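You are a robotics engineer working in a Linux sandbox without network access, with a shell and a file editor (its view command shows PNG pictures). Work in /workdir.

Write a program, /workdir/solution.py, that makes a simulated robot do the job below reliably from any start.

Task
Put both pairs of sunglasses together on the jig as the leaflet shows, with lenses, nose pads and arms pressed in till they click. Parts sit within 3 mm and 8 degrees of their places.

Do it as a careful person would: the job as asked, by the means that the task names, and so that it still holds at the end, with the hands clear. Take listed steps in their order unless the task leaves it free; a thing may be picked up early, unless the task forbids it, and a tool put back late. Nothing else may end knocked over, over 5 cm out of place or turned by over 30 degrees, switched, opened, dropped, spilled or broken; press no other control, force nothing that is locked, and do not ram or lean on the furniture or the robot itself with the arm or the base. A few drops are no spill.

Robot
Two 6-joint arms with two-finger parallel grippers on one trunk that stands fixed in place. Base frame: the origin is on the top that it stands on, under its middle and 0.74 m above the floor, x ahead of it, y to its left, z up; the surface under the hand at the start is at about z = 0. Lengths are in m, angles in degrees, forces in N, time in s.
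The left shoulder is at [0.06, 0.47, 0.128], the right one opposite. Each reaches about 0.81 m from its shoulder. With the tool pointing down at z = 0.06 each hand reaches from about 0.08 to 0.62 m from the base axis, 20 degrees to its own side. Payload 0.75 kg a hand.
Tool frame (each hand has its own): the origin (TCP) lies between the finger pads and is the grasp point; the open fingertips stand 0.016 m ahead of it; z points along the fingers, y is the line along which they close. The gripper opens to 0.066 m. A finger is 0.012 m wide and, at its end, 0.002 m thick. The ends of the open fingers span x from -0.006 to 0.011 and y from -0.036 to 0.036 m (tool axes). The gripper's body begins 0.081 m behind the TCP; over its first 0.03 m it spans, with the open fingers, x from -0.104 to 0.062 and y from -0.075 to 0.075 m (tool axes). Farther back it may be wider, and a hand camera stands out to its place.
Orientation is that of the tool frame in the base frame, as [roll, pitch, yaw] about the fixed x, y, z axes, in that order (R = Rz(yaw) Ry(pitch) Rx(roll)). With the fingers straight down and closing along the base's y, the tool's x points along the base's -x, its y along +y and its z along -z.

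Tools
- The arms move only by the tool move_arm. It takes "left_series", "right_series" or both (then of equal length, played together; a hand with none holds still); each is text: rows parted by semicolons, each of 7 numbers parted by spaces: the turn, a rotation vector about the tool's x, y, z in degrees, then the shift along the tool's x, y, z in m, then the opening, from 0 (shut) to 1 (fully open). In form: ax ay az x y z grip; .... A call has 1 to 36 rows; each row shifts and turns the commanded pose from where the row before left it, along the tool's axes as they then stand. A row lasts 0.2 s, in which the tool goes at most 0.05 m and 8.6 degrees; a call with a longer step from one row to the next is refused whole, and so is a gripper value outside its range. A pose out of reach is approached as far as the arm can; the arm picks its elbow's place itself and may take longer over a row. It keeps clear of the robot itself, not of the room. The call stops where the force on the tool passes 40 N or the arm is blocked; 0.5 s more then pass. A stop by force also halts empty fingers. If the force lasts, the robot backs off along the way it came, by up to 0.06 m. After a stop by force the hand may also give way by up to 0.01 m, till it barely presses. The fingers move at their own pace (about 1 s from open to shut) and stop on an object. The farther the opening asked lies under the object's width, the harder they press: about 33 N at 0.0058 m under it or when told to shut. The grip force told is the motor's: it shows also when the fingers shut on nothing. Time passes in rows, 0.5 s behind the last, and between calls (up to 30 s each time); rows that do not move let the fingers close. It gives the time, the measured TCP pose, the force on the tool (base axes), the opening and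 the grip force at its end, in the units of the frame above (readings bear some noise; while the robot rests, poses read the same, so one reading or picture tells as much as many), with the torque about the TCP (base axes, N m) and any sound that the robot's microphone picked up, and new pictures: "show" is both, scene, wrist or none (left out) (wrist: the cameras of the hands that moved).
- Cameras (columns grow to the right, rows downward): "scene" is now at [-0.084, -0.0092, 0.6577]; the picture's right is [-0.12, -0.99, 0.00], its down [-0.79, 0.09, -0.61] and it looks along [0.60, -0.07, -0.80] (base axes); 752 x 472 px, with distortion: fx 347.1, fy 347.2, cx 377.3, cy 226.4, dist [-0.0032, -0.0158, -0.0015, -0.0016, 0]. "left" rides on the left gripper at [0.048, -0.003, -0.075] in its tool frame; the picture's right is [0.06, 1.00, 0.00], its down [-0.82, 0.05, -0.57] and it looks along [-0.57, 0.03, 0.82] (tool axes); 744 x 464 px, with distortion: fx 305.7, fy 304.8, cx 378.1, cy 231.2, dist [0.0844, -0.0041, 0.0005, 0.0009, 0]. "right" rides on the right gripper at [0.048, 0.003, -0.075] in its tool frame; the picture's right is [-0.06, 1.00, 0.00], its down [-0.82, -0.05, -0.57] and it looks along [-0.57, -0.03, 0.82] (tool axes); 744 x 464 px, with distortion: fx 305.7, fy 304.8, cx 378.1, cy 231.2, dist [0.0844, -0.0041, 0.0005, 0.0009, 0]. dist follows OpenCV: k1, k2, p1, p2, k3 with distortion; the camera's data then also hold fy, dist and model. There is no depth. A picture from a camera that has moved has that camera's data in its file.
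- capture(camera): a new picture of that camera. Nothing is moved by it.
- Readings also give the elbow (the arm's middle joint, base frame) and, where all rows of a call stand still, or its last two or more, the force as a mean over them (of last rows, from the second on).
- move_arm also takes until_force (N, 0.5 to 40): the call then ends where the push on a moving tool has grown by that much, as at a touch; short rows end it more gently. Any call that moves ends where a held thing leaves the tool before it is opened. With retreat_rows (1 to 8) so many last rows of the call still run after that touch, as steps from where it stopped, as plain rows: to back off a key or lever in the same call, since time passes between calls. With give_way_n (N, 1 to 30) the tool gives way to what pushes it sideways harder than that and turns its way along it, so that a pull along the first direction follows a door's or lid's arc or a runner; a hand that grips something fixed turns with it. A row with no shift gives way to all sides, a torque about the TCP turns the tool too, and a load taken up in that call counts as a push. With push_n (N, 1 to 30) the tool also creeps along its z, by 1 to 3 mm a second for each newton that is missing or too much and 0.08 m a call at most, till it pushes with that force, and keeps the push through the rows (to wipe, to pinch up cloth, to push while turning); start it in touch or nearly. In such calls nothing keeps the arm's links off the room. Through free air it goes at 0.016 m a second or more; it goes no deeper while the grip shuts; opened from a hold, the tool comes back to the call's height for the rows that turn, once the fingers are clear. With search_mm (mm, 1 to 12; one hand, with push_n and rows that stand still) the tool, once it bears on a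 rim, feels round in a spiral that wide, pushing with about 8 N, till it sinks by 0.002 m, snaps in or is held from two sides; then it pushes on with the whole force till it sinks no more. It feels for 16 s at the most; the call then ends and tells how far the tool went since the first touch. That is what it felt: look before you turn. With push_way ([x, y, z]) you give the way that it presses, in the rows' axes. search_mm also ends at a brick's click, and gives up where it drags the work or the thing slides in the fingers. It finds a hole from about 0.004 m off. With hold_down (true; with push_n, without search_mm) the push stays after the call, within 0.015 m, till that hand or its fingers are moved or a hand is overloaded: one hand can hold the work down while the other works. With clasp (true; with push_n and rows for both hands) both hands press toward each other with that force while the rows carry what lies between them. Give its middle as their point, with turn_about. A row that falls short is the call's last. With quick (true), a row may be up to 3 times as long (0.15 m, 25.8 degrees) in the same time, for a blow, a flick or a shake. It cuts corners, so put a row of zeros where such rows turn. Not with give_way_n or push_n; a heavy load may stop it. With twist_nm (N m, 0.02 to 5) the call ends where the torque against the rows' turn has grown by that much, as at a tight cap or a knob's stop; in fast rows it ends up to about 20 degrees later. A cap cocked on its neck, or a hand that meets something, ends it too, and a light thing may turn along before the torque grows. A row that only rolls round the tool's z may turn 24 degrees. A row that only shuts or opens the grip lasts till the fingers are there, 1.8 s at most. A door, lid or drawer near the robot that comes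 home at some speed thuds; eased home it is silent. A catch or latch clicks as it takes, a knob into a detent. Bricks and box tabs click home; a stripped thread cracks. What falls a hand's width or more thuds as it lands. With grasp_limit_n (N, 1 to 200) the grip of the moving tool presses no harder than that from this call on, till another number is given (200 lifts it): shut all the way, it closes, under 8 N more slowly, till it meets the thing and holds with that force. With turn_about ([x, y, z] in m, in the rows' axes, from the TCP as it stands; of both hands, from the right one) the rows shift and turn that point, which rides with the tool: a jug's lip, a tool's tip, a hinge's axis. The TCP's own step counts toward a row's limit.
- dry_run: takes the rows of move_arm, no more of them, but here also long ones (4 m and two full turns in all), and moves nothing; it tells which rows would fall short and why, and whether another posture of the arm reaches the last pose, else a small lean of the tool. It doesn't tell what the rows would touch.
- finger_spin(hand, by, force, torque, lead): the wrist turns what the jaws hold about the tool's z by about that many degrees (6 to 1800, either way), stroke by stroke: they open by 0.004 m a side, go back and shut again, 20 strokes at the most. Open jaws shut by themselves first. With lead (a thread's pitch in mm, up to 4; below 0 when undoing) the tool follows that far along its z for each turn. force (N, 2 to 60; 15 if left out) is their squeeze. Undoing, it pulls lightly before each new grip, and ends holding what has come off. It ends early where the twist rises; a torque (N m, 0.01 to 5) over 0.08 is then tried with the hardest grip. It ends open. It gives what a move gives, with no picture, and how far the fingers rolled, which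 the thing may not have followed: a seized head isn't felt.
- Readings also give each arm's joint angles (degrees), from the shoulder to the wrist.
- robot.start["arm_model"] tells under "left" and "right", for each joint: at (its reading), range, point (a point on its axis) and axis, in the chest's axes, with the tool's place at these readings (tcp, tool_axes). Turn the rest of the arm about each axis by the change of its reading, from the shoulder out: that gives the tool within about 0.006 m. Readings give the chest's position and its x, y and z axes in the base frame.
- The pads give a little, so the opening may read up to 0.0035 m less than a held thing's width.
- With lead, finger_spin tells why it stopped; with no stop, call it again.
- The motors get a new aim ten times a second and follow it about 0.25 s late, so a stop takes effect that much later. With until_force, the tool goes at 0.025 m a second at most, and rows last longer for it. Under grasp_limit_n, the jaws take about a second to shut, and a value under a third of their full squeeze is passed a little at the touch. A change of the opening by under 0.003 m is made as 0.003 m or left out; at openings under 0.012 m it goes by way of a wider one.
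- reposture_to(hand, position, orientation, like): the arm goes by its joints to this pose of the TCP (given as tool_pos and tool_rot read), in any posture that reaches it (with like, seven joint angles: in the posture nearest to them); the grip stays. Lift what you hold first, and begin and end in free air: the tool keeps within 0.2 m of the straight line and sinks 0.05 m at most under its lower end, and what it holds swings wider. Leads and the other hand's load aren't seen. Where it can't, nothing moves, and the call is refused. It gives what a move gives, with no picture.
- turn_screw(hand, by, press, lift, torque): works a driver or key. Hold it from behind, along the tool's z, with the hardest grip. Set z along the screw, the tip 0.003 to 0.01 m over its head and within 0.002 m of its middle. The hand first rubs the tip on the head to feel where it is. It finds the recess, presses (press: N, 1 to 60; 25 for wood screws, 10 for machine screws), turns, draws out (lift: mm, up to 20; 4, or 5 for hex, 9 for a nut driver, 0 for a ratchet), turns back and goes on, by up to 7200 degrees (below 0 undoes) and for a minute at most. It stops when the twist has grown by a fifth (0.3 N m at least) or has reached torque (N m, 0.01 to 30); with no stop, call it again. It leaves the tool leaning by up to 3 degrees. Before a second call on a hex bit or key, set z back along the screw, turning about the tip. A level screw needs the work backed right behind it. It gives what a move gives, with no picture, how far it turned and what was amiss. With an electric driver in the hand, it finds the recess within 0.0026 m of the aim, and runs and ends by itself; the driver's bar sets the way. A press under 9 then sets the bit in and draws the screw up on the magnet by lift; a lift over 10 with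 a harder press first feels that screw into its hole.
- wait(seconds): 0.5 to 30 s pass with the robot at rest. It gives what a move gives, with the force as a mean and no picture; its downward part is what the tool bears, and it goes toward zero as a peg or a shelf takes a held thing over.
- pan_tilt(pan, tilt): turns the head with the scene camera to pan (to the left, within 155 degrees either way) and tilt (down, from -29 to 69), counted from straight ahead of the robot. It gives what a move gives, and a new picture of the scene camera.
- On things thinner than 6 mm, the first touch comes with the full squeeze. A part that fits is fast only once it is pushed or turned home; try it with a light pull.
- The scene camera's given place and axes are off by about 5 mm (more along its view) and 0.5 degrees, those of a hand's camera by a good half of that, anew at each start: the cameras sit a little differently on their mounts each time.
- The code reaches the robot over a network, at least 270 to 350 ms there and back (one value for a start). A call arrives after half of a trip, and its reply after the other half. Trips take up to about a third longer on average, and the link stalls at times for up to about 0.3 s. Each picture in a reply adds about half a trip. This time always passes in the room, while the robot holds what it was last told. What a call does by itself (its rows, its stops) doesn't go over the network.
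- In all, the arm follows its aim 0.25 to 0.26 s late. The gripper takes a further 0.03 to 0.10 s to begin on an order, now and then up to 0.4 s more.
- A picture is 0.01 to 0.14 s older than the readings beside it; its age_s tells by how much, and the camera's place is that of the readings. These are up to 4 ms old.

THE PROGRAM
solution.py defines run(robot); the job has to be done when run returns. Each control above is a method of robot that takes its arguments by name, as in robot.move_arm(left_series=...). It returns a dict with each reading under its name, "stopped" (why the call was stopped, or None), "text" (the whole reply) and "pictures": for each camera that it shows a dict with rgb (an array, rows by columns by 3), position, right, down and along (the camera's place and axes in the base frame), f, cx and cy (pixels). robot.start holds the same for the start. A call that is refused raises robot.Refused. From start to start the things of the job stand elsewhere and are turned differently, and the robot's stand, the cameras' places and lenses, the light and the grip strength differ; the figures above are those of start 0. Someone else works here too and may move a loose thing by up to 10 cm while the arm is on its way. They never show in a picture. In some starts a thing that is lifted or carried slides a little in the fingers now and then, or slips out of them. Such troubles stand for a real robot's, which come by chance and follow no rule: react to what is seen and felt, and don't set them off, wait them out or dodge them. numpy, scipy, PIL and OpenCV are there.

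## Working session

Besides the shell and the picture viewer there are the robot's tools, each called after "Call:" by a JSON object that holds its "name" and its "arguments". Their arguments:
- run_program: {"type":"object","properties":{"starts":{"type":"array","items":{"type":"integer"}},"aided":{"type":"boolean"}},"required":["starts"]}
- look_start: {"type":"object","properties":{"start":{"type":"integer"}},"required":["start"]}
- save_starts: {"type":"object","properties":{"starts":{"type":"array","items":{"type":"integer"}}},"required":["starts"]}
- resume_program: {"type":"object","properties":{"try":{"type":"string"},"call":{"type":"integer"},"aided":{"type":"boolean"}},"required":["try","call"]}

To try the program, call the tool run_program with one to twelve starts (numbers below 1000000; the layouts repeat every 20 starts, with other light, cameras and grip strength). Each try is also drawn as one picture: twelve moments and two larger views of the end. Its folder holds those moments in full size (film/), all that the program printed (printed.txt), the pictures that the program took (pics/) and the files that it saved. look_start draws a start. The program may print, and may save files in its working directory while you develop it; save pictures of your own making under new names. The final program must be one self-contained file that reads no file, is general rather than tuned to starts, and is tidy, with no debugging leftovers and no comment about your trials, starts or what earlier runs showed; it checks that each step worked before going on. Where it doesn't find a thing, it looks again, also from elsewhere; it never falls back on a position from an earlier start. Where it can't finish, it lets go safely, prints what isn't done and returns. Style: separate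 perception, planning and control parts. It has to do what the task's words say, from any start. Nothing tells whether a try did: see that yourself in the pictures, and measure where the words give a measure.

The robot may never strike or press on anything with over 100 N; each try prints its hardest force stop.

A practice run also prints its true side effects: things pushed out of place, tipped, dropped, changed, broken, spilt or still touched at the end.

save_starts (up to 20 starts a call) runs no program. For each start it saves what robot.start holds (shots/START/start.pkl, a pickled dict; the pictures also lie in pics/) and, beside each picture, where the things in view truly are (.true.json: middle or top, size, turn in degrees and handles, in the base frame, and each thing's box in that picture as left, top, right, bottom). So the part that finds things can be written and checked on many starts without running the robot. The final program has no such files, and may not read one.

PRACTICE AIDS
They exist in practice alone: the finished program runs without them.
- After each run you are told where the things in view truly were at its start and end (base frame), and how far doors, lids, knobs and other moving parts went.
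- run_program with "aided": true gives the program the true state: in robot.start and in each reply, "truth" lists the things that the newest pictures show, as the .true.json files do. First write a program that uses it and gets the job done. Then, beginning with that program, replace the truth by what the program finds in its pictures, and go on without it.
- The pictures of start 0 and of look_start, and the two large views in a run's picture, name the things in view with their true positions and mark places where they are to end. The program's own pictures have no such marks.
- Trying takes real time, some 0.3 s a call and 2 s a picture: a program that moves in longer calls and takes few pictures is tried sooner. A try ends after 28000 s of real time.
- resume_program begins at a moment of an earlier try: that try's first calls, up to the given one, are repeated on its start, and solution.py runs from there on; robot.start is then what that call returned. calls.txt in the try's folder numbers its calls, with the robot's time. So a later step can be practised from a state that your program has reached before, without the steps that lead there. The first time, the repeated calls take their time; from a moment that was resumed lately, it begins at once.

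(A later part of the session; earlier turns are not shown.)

```bash
cd /workdir && cat src/d_control.py src/e_planning.py
```

```text
# ======================================================================================================
# Control: one arm with soft, sticky joints
# ======================================================================================================

FULL_OPENING = 66.0
JOINTS = [0, 1, 3, 4, 5, 6]                                 # base, shoulder, elbow and the three of the wrist
STRAIGHTEST = 28.0                                          # an elbow straighter than this steers the hand badly
WRIST = np.array([0.0, 0.0, -200.0])
STICTION = np.array([0.18, 0.65, 0.55])                     # how far a joint's aim may lead before it slips
FRICTION = np.array([0.14, 0.5, 0.5, 0.13, 0.3, 0.13])      # how far a moving joint trails its aim
SAG = np.array([0.0, -0.75, -0.35, 0.0, 0.0, 0.0])          # the lead that just bears the arm's weight
CREEP = np.array([0.025, 0.08])                             # the share of its lead that a stuck shoulder or elbow creeps a second
STIFFNESS = np.array([6.3, 6.3, 6.3, 2.0, 2.0, 2.0])        # N m a degree
SHOWN = 1.4                                                 # N m that the force reading shows for a degree of lead


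class Trouble(Exception):
    """A step did not go as planned."""


class OutOfReach(Trouble):
    """The arm could not take a pose."""


class Linkage:
    """The arm's joints, from the shoulder out."""

    def __init__(self, start, side):
        model = start["arm_model"][side]
        self.at, self.ranges, axes, points = (np.array(model[key], float)[JOINTS] for key in ("at", "range", "axis", "point"))
        self.axes, self.points = unit(axes), 1000 * (points + start["chest position"])
        self.ranges[2, 0] = STRAIGHTEST
        self.tool = pose(Rotation.from_matrix(np.transpose(model["tool_axes"])).as_matrix(),
                         1000 * np.add(model["tcp"], start["chest position"]))

    def follow(self, joints, point=(0, 0, 0)):
        """The tool's pose, and how a point of it shifts and the tool turns for one degree of each joint."""
        link, ways, pivots = pose(), [], []
        for axis, pivot, angle in zip(self.axes, self.points, joints - self.at):
            ways.append(link[:3, :3] @ axis)
            pivots.append(apply(link, pivot))
            link = link @ shift(*pivot) @ turn(*axis * angle) @ shift(*-pivot)
        tool = link @ self.tool
        return tool, np.c_[np.radians(np.cross(ways, apply(tool, point) - pivots)), ways].T

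    def slack(self, goal):
        """How far the joints stay from the ends of their ranges at a goal with the fingers down."""
        x, y = goal[:2, 3] - self.points[0, :2]
        base = np.degrees(np.arctan2(y, x))
        joints = np.array([base * self.axes[0, 2], 10, 80, 0, 90, (base - facing(goal)) * self.axes[0, 2]])
        for _ in range(12):
            tool, jacobian = self.follow(joints)
            change = np.linalg.solve(jacobian, gap(tool, goal))
            if np.abs(change).max() < 1:
                return np.minimum(joints - self.ranges[:, 0], self.ranges[:, 1] - joints).min()
            joints = joints + change / max(np.abs(change).max() / 25, 1)
        return -30.0


class Hand:
    """Keeps track of the aim that the motors were given, and steers by the lead of that aim, joint by joint."""

    def __init__(self, robot, side):
        self.robot, self.side = robot, side
        self.linkage = Linkage(robot.start, side)
        self.parking = tips_at(260, np.sign(self.linkage.points[0, 1]) * 440, 230)
        self.clicks = 0
        self.take(robot.start)
        self.aim, self.grip = self.pose, self.opening
        self.mount = None
        self.rest = SAG.copy()
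        self.braced = np.zeros(3)       # the wrist's lead against a push

    def take(self, reply):
        def reading(name):
            return np.array(reply[f"{self.side}_{name}"], float)
        self.reply = reply
        axes = Rotation.from_euler("xyz", reading("tool_rot"), degrees=True).as_matrix()
        self.pose = pose(axes, 1000 * reading("tool_pos"))
        self.opening = 1000 * float(reading("width"))
        self.force = reading("mean force" if f"{self.side}_mean force" in reply else "contact_force")
        self.joints = reading("joint angles")
        heard = " ".join(line for line in reply["text"].splitlines() if line.startswith("heard"))
        self.clicks += "snap" in heard or "click" in heard
        trace(self)  #dev
        if extra(self) or reply['stopped']: say('!!', reply['time_s'], reply['stopped'], extra(self))  #dev

    def jacobian(self, point=(0, 0, 0)):
        return self.linkage.follow(self.joints[JOINTS], point)[1]

    def lead_now(self):
        return np.linalg.solve(self.jacobian(), gap(self.pose, self.aim))

    def strain(self):
        """The lead of the three big joints beyond their rest, as their motors' torques show it."""
        return -np.degrees(self.jacobian(WRIST)[:3, :3].T @ self.force) / 1000 / SHOWN

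    def series(self, aims):
        """The rows that lead the aim through these poses, and where they leave it."""
        rows, now, last = [], self.aim, None
        for aim in aims:
            change = np.zeros(6) if aim is last else six(inv(now) @ aim)
            change, last = np.r_[np.round(change[:3], 1), np.round(change[3:], 2)], aim
            now = now @ step(change)
            rows.append("%.2f %.2f %.2f %.4f %.4f %.4f %.3f" % (*change[3:], *change[:3] / 1000, self.grip / FULL_OPENING))
        return {self.side + "_series": "; ".join(rows)}, now

    def falls_short(self, aims):
        """At which of these poses, taken in turn, the arm would fall short."""
        found = re.search(r"fall short: row ([\d, ]+)", self.robot.dry_run(**self.series(aims)[0])["text"])
        return [int(row) - 1 for row in re.findall(r"\d+", found[1])] if found else []

    def reaches(self, goal, back, margin):
        """Whether the hand can come in to a goal from so far back, with a margin to the robot's own body."""
        nearer = shift(*margin * (unit((self.linkage.points[0] - goal[:3, 3]) * [1, 1, 0]) - [0.5, 0, 0.3])) @ goal
        way = [self.parking, shift(z=40) @ backed(goal, back), backed(nearer, back), nearer]
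        return max(self.falls_short(way), default=0) < 2

    def send(self, aims, **options):
        """Leads the aim through these poses, one a row."""
        for first in range(0, len(aims), 36):
            start, (rows, aim) = self.pose, self.series(aims[first:first + 36])
            try:
                self.take(self.robot.move_arm(**rows, **options))
            except self.robot.Refused as refusal:
                raise Trouble("a move was refused") from refusal
            self.aim = aim
            if self.reply["stopped"] or "out of reach" in self.reply["text"]:
                self.aim = self.pose
                raise Trouble(self.reply["stopped"]) if self.reply["stopped"] else OutOfReach("a pose is out of reach")
            self.learn_rest(distance(start, self.pose))

    def learn_rest(self, way):
        """Follows the lead at which shoulder and elbow rest: it changes with the posture, so the more after a long way."""
        strain = self.strain()
        if np.abs(strain).max() < 1.8:
            self.rest[1:3] += min(0.25 + way / 250, 0.8) * (self.lead_now()[:3] - strain - self.rest[:3])[1:]
            self.rest[1:3] = np.clip(self.rest[1:3], -2, 1.5)

    def glide(self, *aims, pace=30.0, hold=0):
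        """Straight lines through the aims, at pace mm a row, with a pause at each corner."""
        path, start = [], self.aim
        for aim in aims:
            way = gap(start, aim)
            count = int(max(np.linalg.norm(way[:3]) / pace, np.linalg.norm(way[3:]) / 7)) + 1
            path += 2 * path[-1:] + [moved(start, way * (k + 1) / count) for k in range(count)]
            start = aim
        self.send(path + path[-1:] * hold)

    def resting(self):
        """The lead with which each joint just stays where it is, in free air."""
        wrist, self.braced = np.clip(self.lead_now()[3:] - self.braced, -2, 2), np.zeros(3)
        self.rest[3:] = np.clip(self.rest[3:], wrist - FRICTION[3:], wrist + FRICTION[3:])
        return self.rest

    def move(self, *goals, pace=30.0):
        """Straight lines through the goals, allowing for the arm's sag."""
        sag = self.jacobian() @ self.resting()
        self.glide(*[moved(goal, sag) for goal in goals], pace=pace)

    def slide(self, goal, pace=8.0):
        """A short straight line, on which each joint's aim leads by its friction, so that none falls behind."""
        jacobian = self.jacobian()
        ways = np.clip(np.linalg.solve(jacobian, gap(self.pose, goal)) / 0.4, -1, 1)
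        lead = jacobian @ (self.resting() + ways * FRICTION)
        self.glide(moved(self.pose, lead), moved(goal, lead), pace=pace)
        say('   slide', apply(self.pose, TIPS) - apply(goal, TIPS), gap(self.pose, goal)[3:])  #dev

    def nudge(self, goal, point, pace=8.0):
        """Slides a point of the tool to its place at the goal, without turning."""
        self.slide(shift(*apply(goal, point) - apply(self.pose, point)) @ self.pose, pace)

    def renew_aim(self):
        """In free air, gives the aim outright, so that it is known for certain again."""
        for lift in (0, 5, 15, 30):
            aim = shift(z=lift) @ moved(self.pose, self.jacobian()[:, :3] @ self.rest[:3])
            angles = Rotation.from_matrix(aim[:3, :3]).as_euler("xyz", degrees=True)
            try:
                self.take(self.robot.reposture_to(hand=self.side, position=list(aim[:3, 3] / 1000),
                                                  orientation=list(angles), like=list(self.joints)))
            except self.robot.Refused:
                say('refused')  #dev
                continue
            self.aim = aim
            return

    def set_grip(self, opening):
        self.grip = opening
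        self.send([self.aim] * 2)

    def lead(self, lead, wrist=(0, 0, 0), hold=3):
        """Sets the big joints' aims so far beyond where they would rest, and turns the wrist's aims by so much."""
        lead = np.r_[self.rest[:3] + lead, self.lead_now()[3:] + wrist]
        self.glide(moved(self.pose, self.jacobian() @ lead), hold=hold)

    def relax(self, hold=0):
        self.bear(np.zeros(3), np.zeros(3), hold)

    def miss(self, goal, point):
        """Where the shoulder alone would bring a point of the tool beside its place at the goal, and its height."""
        sink = self.jacobian(point)[:3, 1]
        miss = apply(goal, point) - apply(self.pose, point)
        return (miss - sink * miss[2] / sink[2])[:2], -miss[2]

    def settle(self, goal, point, across, above, rounds=14):
        """Brings a point of the tool over its place at the goal: within across, at a height in the range above."""
        t0 = self.reply['time_s']  #dev
        lead = np.zeros(3)
        for count in range(rounds):
            aside, height = self.miss(goal, point)
            if np.linalg.norm(aside) < across and above[0] <= height <= above[1]:
                break
            jacobian = self.jacobian(point)
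            miss = np.r_[aside, 0] + jacobian[:3, 1] / jacobian[2, 1] * (np.mean(above) - height)
            wrist = np.linalg.solve(jacobian, np.r_[miss, gap(self.pose, goal)[3:]])[3:]
            wrist = np.where(np.abs(wrist) > (0.7 if count == 0 else 1.3), wrist, 0)
            need = np.linalg.solve(jacobian[:3, :3], miss - jacobian[:3, 3:] @ wrist)
            reach = np.abs(need) * np.linalg.norm(jacobian[:3, :3], axis=0)
            need *= reach > [0.4 * across, 0.3 * (above[1] - above[0]), 0.4 * across]
            lead, seconds = self.lead_for(need, lead)
            j0 = self.joints[JOINTS]  #dev
            self.lead(lead, wrist, max(3, int((seconds - 1) / 0.2)))
            if VERBOSE: say('      ', aside, '%.2f' % height, 'need', need, wrist, 'lead', lead, '%.1f' % seconds, 'went', self.joints[JOINTS] - j0, self.strain())  #dev
        aside, height = self.miss(goal, point)
        say('   settle', count, '%.0fs' % (self.reply['time_s'] - t0), aside, '%.2f' % height, gap(self.pose, goal)[3:], self.rest[1:3])  #dev
        return np.linalg.norm(aside)

    def lead_for(self, need, last):
        """The leads that turn the joints as needed, and for how long: big steps by slipping, small ones by creeping."""
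        slips = np.abs(need) > [0, 0.2, 0.15]
        lead = np.where(slips, np.abs(need) + STICTION * [0.7, 0.75, 0.6], 0)
        creep, most = np.abs(need[1:]) / CREEP, 0.65 * STICTION[1:]
        seconds = 0 if slips[1:].any() else np.clip((creep / most).max(), 1.5, 5)
        lead[1:] = np.where(slips[1:], lead[1:], np.minimum(creep / max(seconds, 1.5), most))
        lead[1] += 0.45 * (slips[1] and need[1] < 0)
        if need[0] * last[0] > 0:
            lead[0] = max(lead[0], min(abs(self.lead_now()[0]), 2 * STICTION[0]) + abs(need[0]))
        return np.sign(need) * lead, seconds

    def sink(self, point, lowest):
        """Lets the shoulder alone down gently, till a point of the tool rests on something or is this low."""
        heights = [np.inf, np.inf, apply(self.pose, point)[2]]
        while heights[-1] > lowest and heights[-3] - heights[-1] > 0.3 and len(heights) < 16:
            self.lead([0, STICTION[1] + 0.2, 0])
            heights.append(apply(self.pose, point)[2])
        say('   sink', np.array(heights[2:]) - lowest)  #dev

    def bear(self, point, force, hold=3):
        """Has a point of the tool push with this force, or come nearer to what it is to push on."""
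        lead = np.degrees(self.jacobian(point)[:3].T @ force) / 1000 / STIFFNESS
        wrist, self.braced = lead[3:] - self.braced, lead[3:]
        self.lead(lead[:3] + [0, 0.55 * np.any(force), 0], wrist, hold)

    def picture(self):
        self.send([self.aim] * 2, show="wrist")
        picture = Picture(self.reply["pictures"][self.side])
        if self.mount is not None:
            picture.pose = self.pose @ self.mount
            for body in finger_bodies(self.opening):
                picture.blind(apply(inv(self.mount), body))
        return picture


# ======================================================================================================
# Planning: the parts and their order, how to hold each, and ways round what stands up
# ======================================================================================================

VIEW = 70.0           # how far back along the fingers the hand first looks at its goal
DECK = 60.0           # all but the arms lies under this height
LET_GO = 7.0          # how much wider than a part the fingers open to leave it
RACK_LIFT = 50.0      # how far an arm is drawn up out of its rack
RACK_LEAN = -0.9      # how the arms lean in their rack
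ROOM = 16.0           # the room that is worth seeking round the hand near a goal that it has seen
BLIND = 28.0          # and the room that it needs till then


class Kind:
    """A kind of part: its shape, its width between the fingers, their opening round it, and the ways to hold it."""

    def __init__(self, name, shape, width, opening, play, grasps, turns=(0,)):
        self.name, self.shape, self.width, self.opening = name, shape, width, opening
        self.play = play                    # how far it may move, in its own axes, as it is gripped
        self.grasps, self.turns = grasps, turns


FRONT = Kind("front", front_shape(), 2 * RIM_RADIUS, 65, [2, 2, 1, 2, 1, 2],
             [tips_at(0, -side * RIM_Y, -5, side * yaw, pitch)
              for pitch in (-5, 5, 15, 25) for yaw in (90, 70, 110, 60) for side in (-1, 1)])
LENS = Kind("lens", lens_shape(), 2 * LENS_RADIUS, 55, [1, 1, 0.5, 2, 2, 0.1],
            [tips_at(0, 0, -2.2, 0, pitch) for pitch in (-7, -12, 0)], turns=range(-120, 121, 15))
PAD = Kind("nose pad", pad_shape(), 2 * PAD_HALF_WIDTH, 36, [1, 0.5, 0.3, 0.5, 2, 0.5],
           [tips_at(0, 0, 4.5, 0, pitch) for pitch in (16, 20, 24)])
ARM = Kind("arm", arm_shape(), 2 * ARM_HALF_WIDTH, 36, [0.25, 0.5, 0.3, 0.4, 1.2, 0.3],
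           [tips_at(0, 0, 43, 0, pitch) for pitch in (39, 47)])


class Part:
    """One part, with its place on its board and its place on the front."""

    def __init__(self, kind, colour, on_board, on_front):
        self.kind, self.colour = kind, colour
        self.on_board, self.on_front = np.array(on_board, float), np.array(on_front, float)
        self.state = "on board"             # later "held", "laid" at its place, "loose" elsewhere, "lost" or "mounted"
        self.lies = None                    # its pose when it is loose, or about where it was lost


class Pair:
    """One pair of sunglasses: its parts in the leaflet's order, and its nest on the jig."""

    def __init__(self, colour, lens_colour, pad_colour, nest_side):
        self.name = colour
        self.nest = np.array([0, nest_side * NEST_Y, NEST_Z])
        sides = (-nest_side, nest_side)
        self.parts = [
            Part(FRONT, colour, (-55, 0, 20), (0, 0, 0)),
            *(Part(LENS, lens_colour, (8.1, side * 50, 21.6), (0, side * RIM_Y, LEDGE)) for side in sides),
            Part(PAD, pad_colour, (13.1, 0, 19.9), (PEG_X, 0, BRIDGE_TOP)),
            *(Part(ARM, colour, (65.1, side * 35, 10), (SOCKET_X, side * SOCKET_Y, SOCKET_TOP - TENON)) for side in sides)]

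    def those(self, state, but=None):
        return [part for part in self.parts if part.state == state and part is not but]

    def board(self):
        """The board's shape with what lies on it."""
        shape = board_shape()
        for part in self.those("on board"):
            shape.add(part.kind.shape, part.on_board)
        return shape

    def glasses(self):
        """The shape of what is put together so far. A part that is only laid just hides what is under it."""
        shape = Shape()
        for part in self.those("mounted"):
            shape.add(part.kind.shape, part.on_front)
        for part in self.those("laid"):
            shape.behind(part.kind.shape, part.on_front)
        return shape


def loaded_jig(pairs):
    shape = jig_shape()
    for pair in pairs:
        shape.add(pair.glasses(), pair.nest)
    return shape


def standing_arms(pair, board, pairs, jig, but=None):
    """Points on the arms that stand in this pair's board or on the jig."""
    places = [board @ shift(*part.on_board) for part in pair.those("on board", but) if part.kind is ARM]
    places += [jig @ shift(*other.nest + part.on_front)
               for other in pairs for part in other.those("mounted", but) if part.kind is ARM]
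    return np.vstack([apply(place, ARM.shape.points[::4]) for place in places] + [1e4 * UP])


def room(tool, boxes, obstacles):
    """How near the hand comes to any of these points."""
    points = apply(inv(tool), obstacles)[:, None]
    return np.linalg.norm(np.maximum(0, np.maximum(boxes[:, ::2] - points, points - boxes[:, 1::2])), axis=2).min()


def standoffs(tool, least, boxes, obstacles):
    """How far back along the fingers the hand may stop for its first look at a goal: the roomiest and nearest first."""
    ways = least + np.arange(0, 121, 20)
    return sorted(ways, key=lambda way: way / 40 - min(room(backed(tool, way), boxes, obstacles), BLIND))


def merit(tool, opening, linkage, obstacles):
    """How well the hand can come to a goal: by the room round it and by the slack in its joints."""
    tools = [backed(tool, way) for way in (0, VIEW / 2, VIEW, 1.7 * VIEW)]
    rooms = [room(tool, hand_boxes(opening), obstacles) for tool in tools]
    slack = min(linkage.slack(tool) for tool in tools[:3:2])
    return min(*rooms, ROOM) - 3 * max(5 - min(rooms), 0) + min(rooms[2] - BLIND, 0) / 4 - 2 * max(14 - slack, 0)


def plan_grasps(part, source, target, linkage, round_source, round_target):
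    """The ways to take a part, best first: its merit, the grasp, and a round part's turns where it is taken and laid."""
    kind, plans = part.kind, []
    inward = -90 * np.sign(part.on_front[1]) * (kind is LENS)
    for rank, grasp in enumerate(kind.grasps):
        if part.state == "loose":           # the fingertips must stay above what it lies on
            grasp = shift(z=max(0.3 - apply(grasp, TIPS)[2], 0)) @ grasp
        laying, laid = max((merit(target @ turn(z=angle) @ grasp, kind.width + LET_GO, linkage, round_target)
                            - abs(angle - inward) / 30, angle) for angle in kind.turns if kind is not LENS or abs(angle) >= 60)
        for taken in kind.turns:
            tool = source @ turn(z=taken) @ grasp
            taking = merit(tool, kind.opening, linkage, round_source) - abs(taken + inward) / 30 - 30 * abs(tool[2, 1])
            plans.append((min(taking, laying) + 0.2 * max(taking, laying) - 0.1 * rank, (grasp, turn(z=taken), turn(z=laid))))
    return sorted(plans, key=lambda plan: -plan[0])


def plan_ways(start, goal, boxes, linkage, obstacles):
    """Ways that keep clear, the lowest first: back along the fingers, across (round the near side if need be) and in."""
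    def raised(tool):
        lowest = apply(tool, boxes[:, [[x, y, z] for x in (0, 1) for y in (2, 3) for z in (4, 5)]])[..., 2].min()
        tools = {lift: backed(tool, max(DECK + lift - lowest, 0) / -tool[2, 2]) for lift in (0, 30, 70, 110, 150)}
        return [(lift, tool, linkage.slack(tool)) for lift, tool in tools.items()]

    def keeps_clear(corners, care):
        """The room that is needed grows as the hand leaves the place that it has seen."""
        gone = 0.0
        for a, b in zip(corners, corners[1:]):
            way = gap(a, b)
            length = np.linalg.norm(way[:3]) + 2 * np.linalg.norm(way[3:])
            for share in np.linspace(0, 1, int(length / 12) + 2):
                needed = min(first_room + 0.15 * (gone + share * length), last_room)
                if room(moved(a, share * way), boxes, obstacles) < care * needed - 1.5:
                    return False
            gone += length
        return True

    first_room, last_room = min(room(start, boxes, obstacles) - 4, 8), min(room(goal, boxes, obstacles), BLIND + 4)
    options = sorted(itertools.product(raised(start), raised(goal), (0, 60, 120), (0.5, 0.15, 0.85)),
                     key=lambda way: way[0][0] + way[1][0] + way[2] + 200 * abs(way[3] - 0.5))
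    for care in (1.0, 0.7, 0.4):
        for (_, first, first_slack), (_, last, last_slack), back, turned in options:
            x, y = (first[:2, 3] + last[:2, 3]) / 2
            middle = shift(x - back, y, max(first[2, 3], last[2, 3]))
            middle = middle @ fingers_down(facing(first) + turned * (facing(last) - facing(first)),
                                           -np.degrees(np.arcsin((first[2, 0] + last[2, 0]) / 2)))
            corners = [start, first, middle, last, goal]
            if min(first_slack, last_slack) > 20 * care - 14 and keeps_clear(corners, care) and linkage.slack(middle) > 5:
                if care < 1: say('   way', care)  #dev
                yield [corner for corner, before in zip(corners[1:], corners) if not np.allclose(corner, before)]
```

```bash
cd /workdir && cat src/f_job.py
```

```text
# ======================================================================================================
# The job
# ======================================================================================================

GOOD = 0.6            # the share of a shape's edges that must be found for it to count as seen
PUSHES = (4, 8, 12, 16, 20, 24, 28, 32)
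ATTEMPTS = 6


def get_ready(hand):
    """Parks the hand clear of the work, and measures where its camera sits."""
    hand.grip = FULL_OPENING
    hand.move(hand.parking, pace=40)
    tries = []
    for pitch in (0, 25, -25):
        hand.move(hand.parking @ turn(y=-pitch))
        tries.append(camera_mount(hand.picture(), hand.pose, hand.opening))
        if tries[-1][1] > 0.8:
            break
    hand.mount = max(tries, key=lambda found: found[1])[0]
    say('mount', hand.side, six(hand.mount), [t[1] for t in tries])  #dev


def survey(picture, shape, middle, reach):
    """Where a level thing stands on the table, as the scene camera sees it."""
    guesses = scan(picture, shape, middle, reach, np.arange(-60, 61, 4))
    return best_of([refine(picture, shape, guess, [8, 8, 2, 0.3, 0.3, 4], (4, 3, 2, 2)) for guess in guesses])


def lens_hue(picture, board, pair):
    """The hue of the lenses on a board."""
    spots = np.vstack([part.on_board + [x, y, LENS_HEIGHT] for part in pair.parts if part.kind is LENS
                       for x, y in rectangle(0, 0, 11, 11)[:4]])
    colour = np.median(picture.colours(picture.pixels(apply(inv(picture.pose) @ board, spots))[None])[0], axis=0)
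    return cv2.cvtColor(np.float32([[colour]]), cv2.COLOR_RGB2HSV)[0, 0, 0]


def scene_picture(robot):
    return Picture(robot.capture(camera="scene")["pictures"]["scene"])


class Lost(Trouble):
    """The board or the jig is not where it was last seen."""


class Fitter:
    """One hand putting one pair together. Board and jig are kept as this hand's camera last saw them."""

    def __init__(self, hand, pair, pairs, board, jig):
        self.hand, self.pair, self.pairs = hand, pair, pairs
        self.board, self.jig = board, jig
        self.bearings = False               # whether this hand has seen both since the scene camera did
        self.front = shift(*pair.nest)      # the front's pose on the jig
        self.part = None                    # the part in work
        self.gripped = self.held = None     # its pose in the tool frame, as gripped and as last seen
        self.felt = None                    # the height of its place, once a touch has shown it
        self.barred = []                    # the plans that have proved out of reach
        self.laid = pose()                  # the turn that a round part is laid with
        self.clicks = 0                     # the clicks heard before this part

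    # -- looking ---------------------------------------------------------------------------------------

    def picture(self):
        """A picture from the hand, in which a held part is measured anew and then left out."""
        picture = self.hand.picture()
        if self.part and self.part.state == "held":
            self.measure_held(picture)
            for body in self.part.kind.shape.hulls():
                picture.blind(apply(inv(self.hand.mount) @ self.held, body))
        return picture

    def holds(self):
        return abs(self.hand.opening + 1 - self.part.kind.width) < 2.5

    def measure_held(self, picture):
        kind, tool = self.part.kind, self.hand.pose
        if not self.holds():
            raise Trouble(f"the {kind.name} is not between the fingers")
        fit, slid = in_fingers(picture, kind.shape, tool, self.gripped, kind.play)
        if kind in (FRONT, LENS) and fit.share > GOOD and np.linalg.norm(self.held_off()) < 14:
            return                          # this near, the edges of its seat would mislead a finer measure
        if slid.share > GOOD and slid.share > fit.share + 0.08 and slid.count > fit.count + 4:
            say('   SLID', fit.share, fit.count, slid.share, slid.count, six(inv(self.gripped) @ inv(tool) @ slid.pose))  #dev
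            fit, self.gripped = slid, inv(tool) @ slid.pose
        note('held', picture, kind.shape, fit, tool @ self.gripped, self.hand)  #dev
        if fit.share > GOOD:
            self.held = inv(tool) @ fit.pose

    def find(self, picture, shapes, guess, doubt, name):
        """The pose of the board or the jig, within doubt mm of the guess: with its load, or else bare."""
        for shape in shapes:
            fit = locate(picture, shape, guess, max(doubt, 4), (doubt / 10) ** 2)
            if fit.share < GOOD + 0.1 and doubt < 30:
                fit = best_of([fit, locate(picture, shape, guess, min(3 * doubt, 30))])
            note(name, picture, shape, fit, guess, self.hand)  #dev
            if fit.share > GOOD - 0.1 * (doubt <= 3) and fit.count >= 40:
                return fit.pose
        raise Lost(f"the {name} is not where it was")

    def see_board(self, picture, doubt):
        self.board = self.find(picture, (self.pair.board(), board_shape()), self.board, doubt, "board")

    def see_jig(self, picture, doubt):
        self.jig = self.find(picture, (loaded_jig(self.pairs), jig_shape()), self.jig, doubt, "jig")

    def see_source(self, doubt):
        """Looks at the part that is to be picked up, and gives its pose."""
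        picture, part = self.picture(), self.part
        if part.state == "on board":
            self.see_board(picture, doubt)
            shape = Shape().add(part.kind.shape).behind(board_shape(), -part.on_board)
            spread = [2, 2, 0.2, 0.2, 0.2, 2] if part.kind in (FRONT, LENS) else [0.3, 0.3, 0.1, 0.3, 0.25, 1]
            guess = self.board @ shift(*part.on_board) @ turn(y=RACK_LEAN * (part.kind is ARM))
            fit = refine(picture, shape, guess, spread)
            note('part', picture, shape, fit, guess, self.hand)  #dev
            if fit.share > GOOD:
                return fit.pose
            part.state, part.lies, doubt = "loose", guess, 15
        fit = locate(picture, part.kind.shape, part.lies, max(doubt, 4))
        note('loose', picture, part.kind.shape, fit, part.lies, self.hand)  #dev
        part.lies = fit.pose if fit.share > GOOD else None
        if part.lies is None:
            raise Trouble(f"the {part.kind.name} is not where it was")
        return fit.pose

    def place(self):
        """The pose that the part is to have."""
        return self.jig @ self.front @ shift(*self.part.on_front)

    def see_target(self, doubt):
        """Looks at the jig and at the front on it."""
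        picture = self.picture()
        self.see_jig(picture, doubt)
        if self.part.kind is not FRONT:
            guess = self.jig @ shift(*self.front[:2, 3], NEST_Z) @ turn(z=heading(self.front))
            fit = refine(picture, self.pair.glasses(), guess, [0.4, 0.4, 0.15, 0.1, 0.1, 0.3], (3, 2, 2))
            note('front', picture, self.pair.glasses(), fit, self.jig @ shift(*self.pair.nest), self.hand)  #dev
            if fit.share > GOOD:
                self.front = inv(self.jig) @ fit.pose
        if self.part.kind is ARM and doubt <= 3:
            fit = refine(picture, socket_shape(), self.place(), [0.3, 0.3, 0.15, 0.02, 0.02, 0.05], (3, 2, 2))
            note('socket', picture, socket_shape(), fit, self.place(), self.hand)  #dev
            if fit.share > GOOD:
                self.front = inv(self.jig) @ fit.pose @ shift(*-self.part.on_front)
            if self.felt is not None and self.part.state == "held":      # a touch tells the distance better
                sight = self.place()[:3, 3] + TENON * UP - picture.pose[:3, 3]
                say('   felt', '%.2f' % (self.felt - self.place()[2, 3]))  #dev
                self.jig = shift(*sight * np.clip(self.felt - self.place()[2, 3], -3, 3) / sight[2]) @ self.jig
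        return picture

    def see_laid(self):
        """Looks at the part that was let go of, and gives its pose relative to its place."""
        picture, kind = self.see_target(5), self.part.kind
        fit = locate(picture, kind.shape, self.place() @ shift(z=1), 3)
        if fit.share < GOOD + 0.1:
            fit = best_of([fit, locate(picture, kind.shape, self.place() @ shift(z=3), 10)])
        note('placed', picture, kind.shape, fit, self.place(), self.hand)  #dev
        if fit.share < GOOD:
            self.part.state, self.part.lies = "loose", None
            raise Trouble(f"the {kind.name} is not at its place")
        return inv(self.place()) @ fit.pose

    def get_bearings(self):
        """A first look at the board and at the jig, from well above."""
        self.travel(self.jig @ tips_at(-40, self.pair.nest[1], 130))
        self.see_jig(self.picture(), 30)
        if self.pair.those("on board"):
            self.travel(self.board @ tips_at(-50, 0, 190))
            self.see_board(self.picture(), 30)
        self.bearings = True

    def look_round(self):
        """Finds the board and the jig anew with the scene camera."""
        self.travel(self.hand.parking)
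        picture = scene_picture(self.hand.robot)
        jig = survey(picture, loaded_jig(self.pairs), (*self.jig[:2, 3], 0), (140, 140))
        board = survey(picture, self.pair.board(), (*self.board[:2, 3], 0), (140, 140))
        say('   round', jig.share, six(jig.pose), board.share, six(board.pose))  #dev
        self.jig, self.board, self.bearings = jig.pose, board.pose, False

    # -- moving ----------------------------------------------------------------------------------------

    def obstacles(self, but=None):
        return standing_arms(self.pair, self.board, self.pairs, self.jig, but)

    def boxes(self):
        """Boxes that cover the hand and what it holds."""
        if not (self.part and self.part.state == "held"):
            return hand_boxes(self.hand.grip)
        points = apply(self.held, np.vstack(self.part.kind.shape.hulls()))
        return np.vstack([hand_boxes(self.part.kind.width), np.c_[points.min(0), points.max(0)].ravel()])

    def travel(self, goal):
        hand = self.hand
        for corners in itertools.islice(plan_ways(hand.pose, goal, self.boxes(), hand.linkage, self.obstacles()), 60):
            if not hand.falls_short(corners):
                return hand.move(*corners)
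        raise OutOfReach("there is no way to a pose")

    def approach(self, goal, look, ways):
        """Comes in along the fingers to a goal, with a look from each of these distances; a look gives the goal anew."""
        first = standoff(goal, ways[0], self.boxes(), self.obstacles())
        self.travel(backed(goal, first))
        goal = look(15)
        for way in ways if first > ways[0] + 30 else ways[1:]:
            self.hand.slide(backed(goal, way), pace=25)
            goal = look(6)
        return goal

    def over(self, height, x=0.0):
        """The tool's pose that has the held part so high over its place."""
        return self.place() @ shift(x, 0, height) @ self.laid @ inv(self.held)

    def held_off(self):
        """The held part's offset from its place."""
        return apply(inv(self.place()) @ self.hand.pose, self.held[:3, 3])

    def bring(self, clear):
        """Carries the held part nearly to its place, with looks on the way in."""
        def look(doubt):
            self.see_target(doubt)
            return self.over(clear)

        if self.part.kind is ARM:
            self.travel(self.over(clear + 22, -62))
            look(15)
            self.hand.slide(self.over(clear + 12, -15), pace=20)
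            look(6)
        else:
            self.approach(self.over(clear), look, (VIEW - 15, 18))
        self.hand.slide(self.over(clear + 4))
        self.hand.settle(self.over(clear), self.held[:3, 3], 1.0, (0.5, 3), rounds=5)

    def hover(self, clear, across, x=0.0):
        """Steers the held part till a picture shows it just over its place."""
        for tolerance in across + np.array([0.1, 0.15, 0.25, 0.4, 0.6]):
            self.see_target(3)
            aside, height = self.hand.miss(self.over(clear, x), self.held[:3, 3])
            say('   miss', aside, '%.2f' % height)  #dev
            if np.linalg.norm(aside) < tolerance and -0.5 < height < 2.2:
                return
            self.hand.settle(self.over(clear, x), self.held[:3, 3], across, (0, 1.8), rounds=10)

    def lower(self, rim, sunk, across):
        """Lets the held part down till it has sunk past the rim of its socket, or the top of its peg."""
        hand = self.hand
        for x in (0, 0, 0, 0.8, -0.8, 1.5, -1.5):
            self.hover(rim + 1.2, across, x)
            hand.sink(self.held[:3, 3], self.place()[2, 3] + sunk - 0.7)
            touched = apply(hand.pose, self.held[:3, 3])[2]
            say('   off', self.held_off())  #dev
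            if self.held_off()[2] < sunk:
                return
            self.press(self.held[:3, 3], (3, 5))            # over the chamfer
            self.see_target(3)
            say('   off seen', self.held_off())  #dev
            if self.clicked() or self.held_off()[2] < sunk:
                return
            self.felt = touched - rim
            hand.relax()
            hand.settle(self.over(rim + 2), self.held[:3, 3], 1.5, (-0.5, 2.5), rounds=5)
        raise Trouble(f"the {self.part.kind.name} does not find its place")

    def let_go(self, back):
        hand = self.hand
        hand.relax()
        self.part.state = "mounted" if self.clicked() else "laid"
        hand.set_grip(self.part.kind.width + LET_GO)
        hand.slide(backed(hand.pose, back))

    def clicked(self):
        return self.hand.clicks > self.clicks

    def press(self, point, forces=PUSHES):
        """Pushes down harder and harder till it clicks."""
        for force in forces:
            if not self.clicked():
                self.hand.bear(point, -force * UP)
                say('   push', force, apply(inv(self.place()) @ self.hand.pose, point), self.hand.force)  #dev

    def touch(self, spot):
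        """Shuts the fingers and sets their lowest corner down on a spot. Gives that corner."""
        hand = self.hand
        hand.set_grip(0)
        drop = hand.pose[2, :3] @ (TIP_NEAR - TIP_FAR)
        corner = TIPS + (TIP_FAR - TIP_NEAR) * [1, 0, 1] * np.clip(drop / 2, -0.5, 0.5)
        goal = pose(hand.pose[:3, :3], spot + UP) @ shift(*-corner)
        hand.slide(shift(z=5) @ goal)
        hand.settle(goal, corner, 1.2, (0.3, 4), rounds=8)
        hand.sink(corner, spot[2] - 1.5)
        return corner

    def press_with_fingertips(self, spot):
        self.press(self.touch(spot))
        if self.clicked():
            self.part.state = "mounted"
        self.hand.relax()
        self.hand.slide(backed(self.hand.pose, 30))

    def drag(self, spot, way):
        """Slides a flat part along this way, with the fingertips resting on it."""
        hand = self.hand
        corner = self.touch(spot)
        goal = apply(hand.pose, corner) + way
        for _ in range(6):
            miss = (goal - apply(hand.pose, corner)) * [1, 1, 0]
            if np.linalg.norm(miss) < 0.5:
                break
            need = np.linalg.solve(hand.jacobian(corner)[:3, :3], miss)
            hand.lead(need + np.sign(need) * STICTION * [1, 0, 1] + [0, STICTION[1] + 0.2, 0])
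        hand.relax()
        hand.slide(backed(hand.pose, 30))

    # -- the steps -------------------------------------------------------------------------------------

    def choose_grasp(self, where):
        """The best plan for the part that the robot can reach, by a wide margin if there is one."""
        hand, part = self.hand, self.part
        plans = [plan for plan in plan_grasps(part, where, self.place(), hand.linkage, self.obstacles(part))
                 if not any(np.allclose(plan, barred) for barred in self.barred)]
        for margin in (20, 10, 0):
            for grasp, taken, laid in plans[:24]:
                if hand.reaches(where @ taken @ grasp, VIEW, margin) and hand.reaches(self.place() @ laid @ grasp, VIEW, margin):
                    say('   margin', margin, six(taken @ grasp))  #dev
                    return grasp, taken, laid
        raise Trouble(f"the {part.kind.name} cannot be reached")

    def take(self):
        """Shuts the fingers on the part where it is."""
        hand, part, kind = self.hand, self.part, self.part.kind
        where = self.board @ shift(*part.on_board) if part.state == "on board" else part.lies
        plan = self.choose_grasp(where)
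        grasp, self.laid = plan[1] @ plan[0], plan[2]
        hand.grip = kind.opening
        try:
            goal = self.approach(where @ grasp, lambda doubt: self.see_source(doubt) @ grasp, (VIEW, 26))
            hand.nudge(backed(goal, 18), TIPS)
            hand.settle(backed(goal, 18), TIPS, 1.5, (-3, 4), rounds=3)
            hand.nudge(backed(goal, 1.5), TIPS, pace=5)
            hand.settle(goal, TIPS, 1.2, (-0.3, 1.8), rounds=4)
            where = self.see_source(3)
            hand.settle(where @ grasp, TIPS, 0.6, (-0.5, 0.7))
        except OutOfReach:
            self.barred.append(plan)
            raise
        hand.relax(hold=3)
        self.gripped = self.held = pinched(inv(hand.pose) @ where @ plan[1], kind)
        self.felt = None
        p0 = hand.pose  #dev
        hand.set_grip(0)
        say('   grip', hand.opening, six(inv(where @ grasp) @ p0), six(inv(p0) @ hand.pose))  #dev
        if not self.holds():
            raise Trouble(f"the fingers missed the {kind.name}")
        part.state, part.lies = "held", where

    def pick(self):
        hand, racked = self.hand, self.part.kind is ARM and self.part.state == "on board"
        self.take()
        if racked:
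            return self.draw_out()
        hand.slide(shift(z=14) @ hand.pose, pace=5)
        self.picture()
        self.gripped = self.held
        hand.slide(backed(hand.pose, 45), pace=15)

    def draw_out(self):
        """Draws the held arm out of its rack. Leaning to the board's middle, it is least apt to jam and lift the board."""
        hand, start, slot = self.hand, self.hand.pose, self.hand.pose @ self.held @ shift(z=17)
        for lean in (1.5, 4, 6, 0):
            leant = slot @ turn(0.7 * lean * np.sign(self.part.on_board[1]), -lean) @ inv(slot) @ start
            hand.slide(leant, pace=3)
            hand.slide(shift(*RACK_LIFT * (leant @ self.held)[:3, 2]) @ leant, pace=3)
            picture = self.picture()
            rack = locate(picture, board_shape(), shift(z=-10) @ hand.pose @ inv(start) @ self.board, 14)
            note('rack', picture, board_shape(), rack, self.board, hand)  #dev
            if rack.share < GOOD + 0.15 or rack.count < 60 or (inv(rack.pose) @ hand.pose @ self.held)[2, 3] > RACK_TOP:
                self.gripped = self.held
                return
            say('JAM')  #dev
            hand.slide(shift(z=3) @ start, pace=3)
        self.part.state = "on board"
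        raise Trouble("the arm is stuck in its rack")

    def lay(self):
        """Takes the held part to its place, presses it in if it can be pressed so, and lets go."""
        hand, kind = self.hand, self.part.kind
        self.clicks = hand.clicks
        if kind is FRONT:
            self.bring(2.5)
            self.hover(2.5, 0.4)
            hand.sink(self.held[:3, 3], self.place()[2, 3])
            self.let_go(40)
        elif kind is LENS:
            tips = [tip + [0, side * LENS_RADIUS, 0] for tip in (TIP_FAR, TIP_NEAR) for side in (-1, 1)]
            clear = RIM_HEIGHT - LEDGE + 0.5 - np.clip(apply(inv(self.held), tips)[:, 2].min(), -4, 0)
            self.bring(clear)
            self.hover(clear, 0.45)
            self.let_go(25)
        elif kind is PAD:
            self.bring(6)
            self.lower(4.8, 2.8, 0.4)
            self.press(self.held[:3, 3], PUSHES[:6])
            self.let_go(25)
        else:
            self.bring(TENON + 1.2)
            self.lower(TENON, 4, 0.35)
            self.press_arm()

    def press_arm(self):
        """Presses the held arm into its socket, leaning it this way and that till it clicks."""
        hand = self.hand
        self.press(self.held[:3, 3])
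        for lean in (0, 3, -3):
            if not self.clicked():
                hand.relax()
                self.see_target(3)
                hand.slide(self.place() @ shift(*self.held_off()) @ turn(y=lean) @ inv(self.held), pace=2)
                self.press(self.held[:3, 3])
        self.let_go(50)

    def finish(self):
        """Checks the part that was laid, and presses it home."""
        part, off = self.part, self.see_laid()
        aside, height = np.linalg.norm(off[:2, 3]), off[2, 3]
        if part.kind is FRONT and aside < 1.6 and apply(off, rectangle3(RIM_RADIUS, RIM_Y + RIM_RADIUS))[:, 2].max() < 1.4:
            self.front, part.state = shift(*self.pair.nest) @ shift(*off[:2, 3]) @ turn(z=heading(off)), "mounted"
        elif part.kind is LENS and aside < 1.9 and tilt(off) < 3:
            self.press_with_fingertips(apply(self.place(), (LENS_HEIGHT + 1.5) * UP))
        elif part.kind is LENS and aside < 15 and tilt(off) < 10:
            self.drag(apply(self.place() @ off, LENS_HEIGHT * UP), -self.place()[:3, :2] @ off[:2, 3])
        elif part.kind is PAD and aside < 1.5 and height < 4 and tilt(off) < 8:
            self.press_with_fingertips(apply(self.place(), (PAD_HEIGHT + height) * UP))
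        else:
            part.state, part.lies = "loose", self.place() @ off
            if part.kind is ARM and aside < 2.5 and height < 4:
                self.take()
                self.press_arm()

    def recover(self):
        """Gets the hand into free air after a mishap, with the part if it still has it."""
        hand, part = self.hand, self.part
        hand.relax()
        if part.state == "held" and not self.holds():
            part.state = "loose"
        if part.state != "held":
            hand.set_grip(min(max(hand.opening + LET_GO, part.kind.opening), FULL_OPENING))
        try:
            hand.slide(shift(z=40) @ hand.pose if part.state == "held" else backed(hand.pose, 50), pace=10)
        except Trouble:
            pass                            # it got as far as it could
        hand.renew_aim()

    def fit(self, part):
        """Takes a part, step by step, from wherever it is to its place."""
        self.part, self.barred = part, []
        say('==', self.pair.name, part.kind.name, part.on_front, self.hand.reply['time_s'])  #dev
        steps = {"on board": self.pick, "loose": self.pick, "held": self.lay, "laid": self.finish}
        last, troubles = None, 0
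        for _ in range(3 * ATTEMPTS):
            troubles += isinstance(last, Trouble)  #dev
            if troubles > 3: break  #dev
            try:
                if isinstance(last, Trouble):
                    self.recover()
                if isinstance(last, Lost):
                    self.look_round()
                if part.state == "mounted":
                    return
                if not self.bearings:
                    self.get_bearings()
                last = steps[part.state]()
                say('   ->', part.state, self.hand.reply['time_s'])  #dev
            except Trouble as trouble:
                say(f"{self.pair.name} {part.kind.name}: {trouble}")  #dev
                last = trouble
                if part.state == "loose" and part.lies is None:  #dev
                    self.recover(); note('gone', self.picture(), part.kind.shape, Fit(pose()), pose(), self.hand); self.hand.grip = 66; self.travel(self.hand.parking); p = scene_picture(self.hand.robot); note('scene', p, part.kind.shape, Fit(pose()), pose(), self.hand)  #dev
                    if part.kind is FRONT: raise  #dev
                    return  #dev
        raise Trouble(f"the {part.kind.name} could not be fitted")

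    def build(self):
        for part in self.pair.parts:
            self.fit(part)
        self.travel(self.hand.parking)


def pinched(held, kind):
    """A part's pose in the tool frame once the fingers have centred it and turned it square to their pads."""
    if kind in (PAD, ARM):
        held = shift(*TIPS) @ turn(*np.degrees(np.cross(held[:3, 1], [0, np.sign(held[1, 1]), 0]))) @ shift(*-TIPS) @ held
    middle = apply(held, [0, np.sign(apply(inv(held), TIPS)[1]) * RIM_Y * (kind is FRONT), 0])
    return shift(y=-middle[1]) @ held


def rectangle3(half_x, half_y):
    return [(half_x, 0, 0), (-half_x, 0, 0), (0, half_y, 0), (0, -half_y, 0)]


def run(robot):
    hands = [Hand(robot, "left"), Hand(robot, "right")]
    pairs = [Pair("tortoiseshell", 130, 1), Pair("coral", 220, -1)]
    for hand in hands:
        get_ready(hand)
    picture = scene_picture(robot)
    jig = survey(picture, jig_shape(), (300, 0, 0), (220, 250))
    boards = [survey(picture, pairs[0].board(), (300, y, 0), (230, 280)) for y in (330, -330)]
    say(' ', *[(round(float(f.share), 2), *six(f.pose)[[0, 1, 5]].round().tolist()) for f in (jig, *boards)], *[lens_hue(picture, b.pose, pairs[0]) for b in boards])  #dev
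    for pair, hand, board in zip(pairs, hands, boards):
        fitter = Fitter(hand, pair, pairs, board.pose, jig.pose)
        try:
            fitter.build()
        except Trouble as trouble:
            print("Not done:", trouble)
            fitter.recover()
            fitter.travel(hand.parking)
    print(' '.join(p.state[0] for pair in pairs for p in pair.parts))  #dev
```

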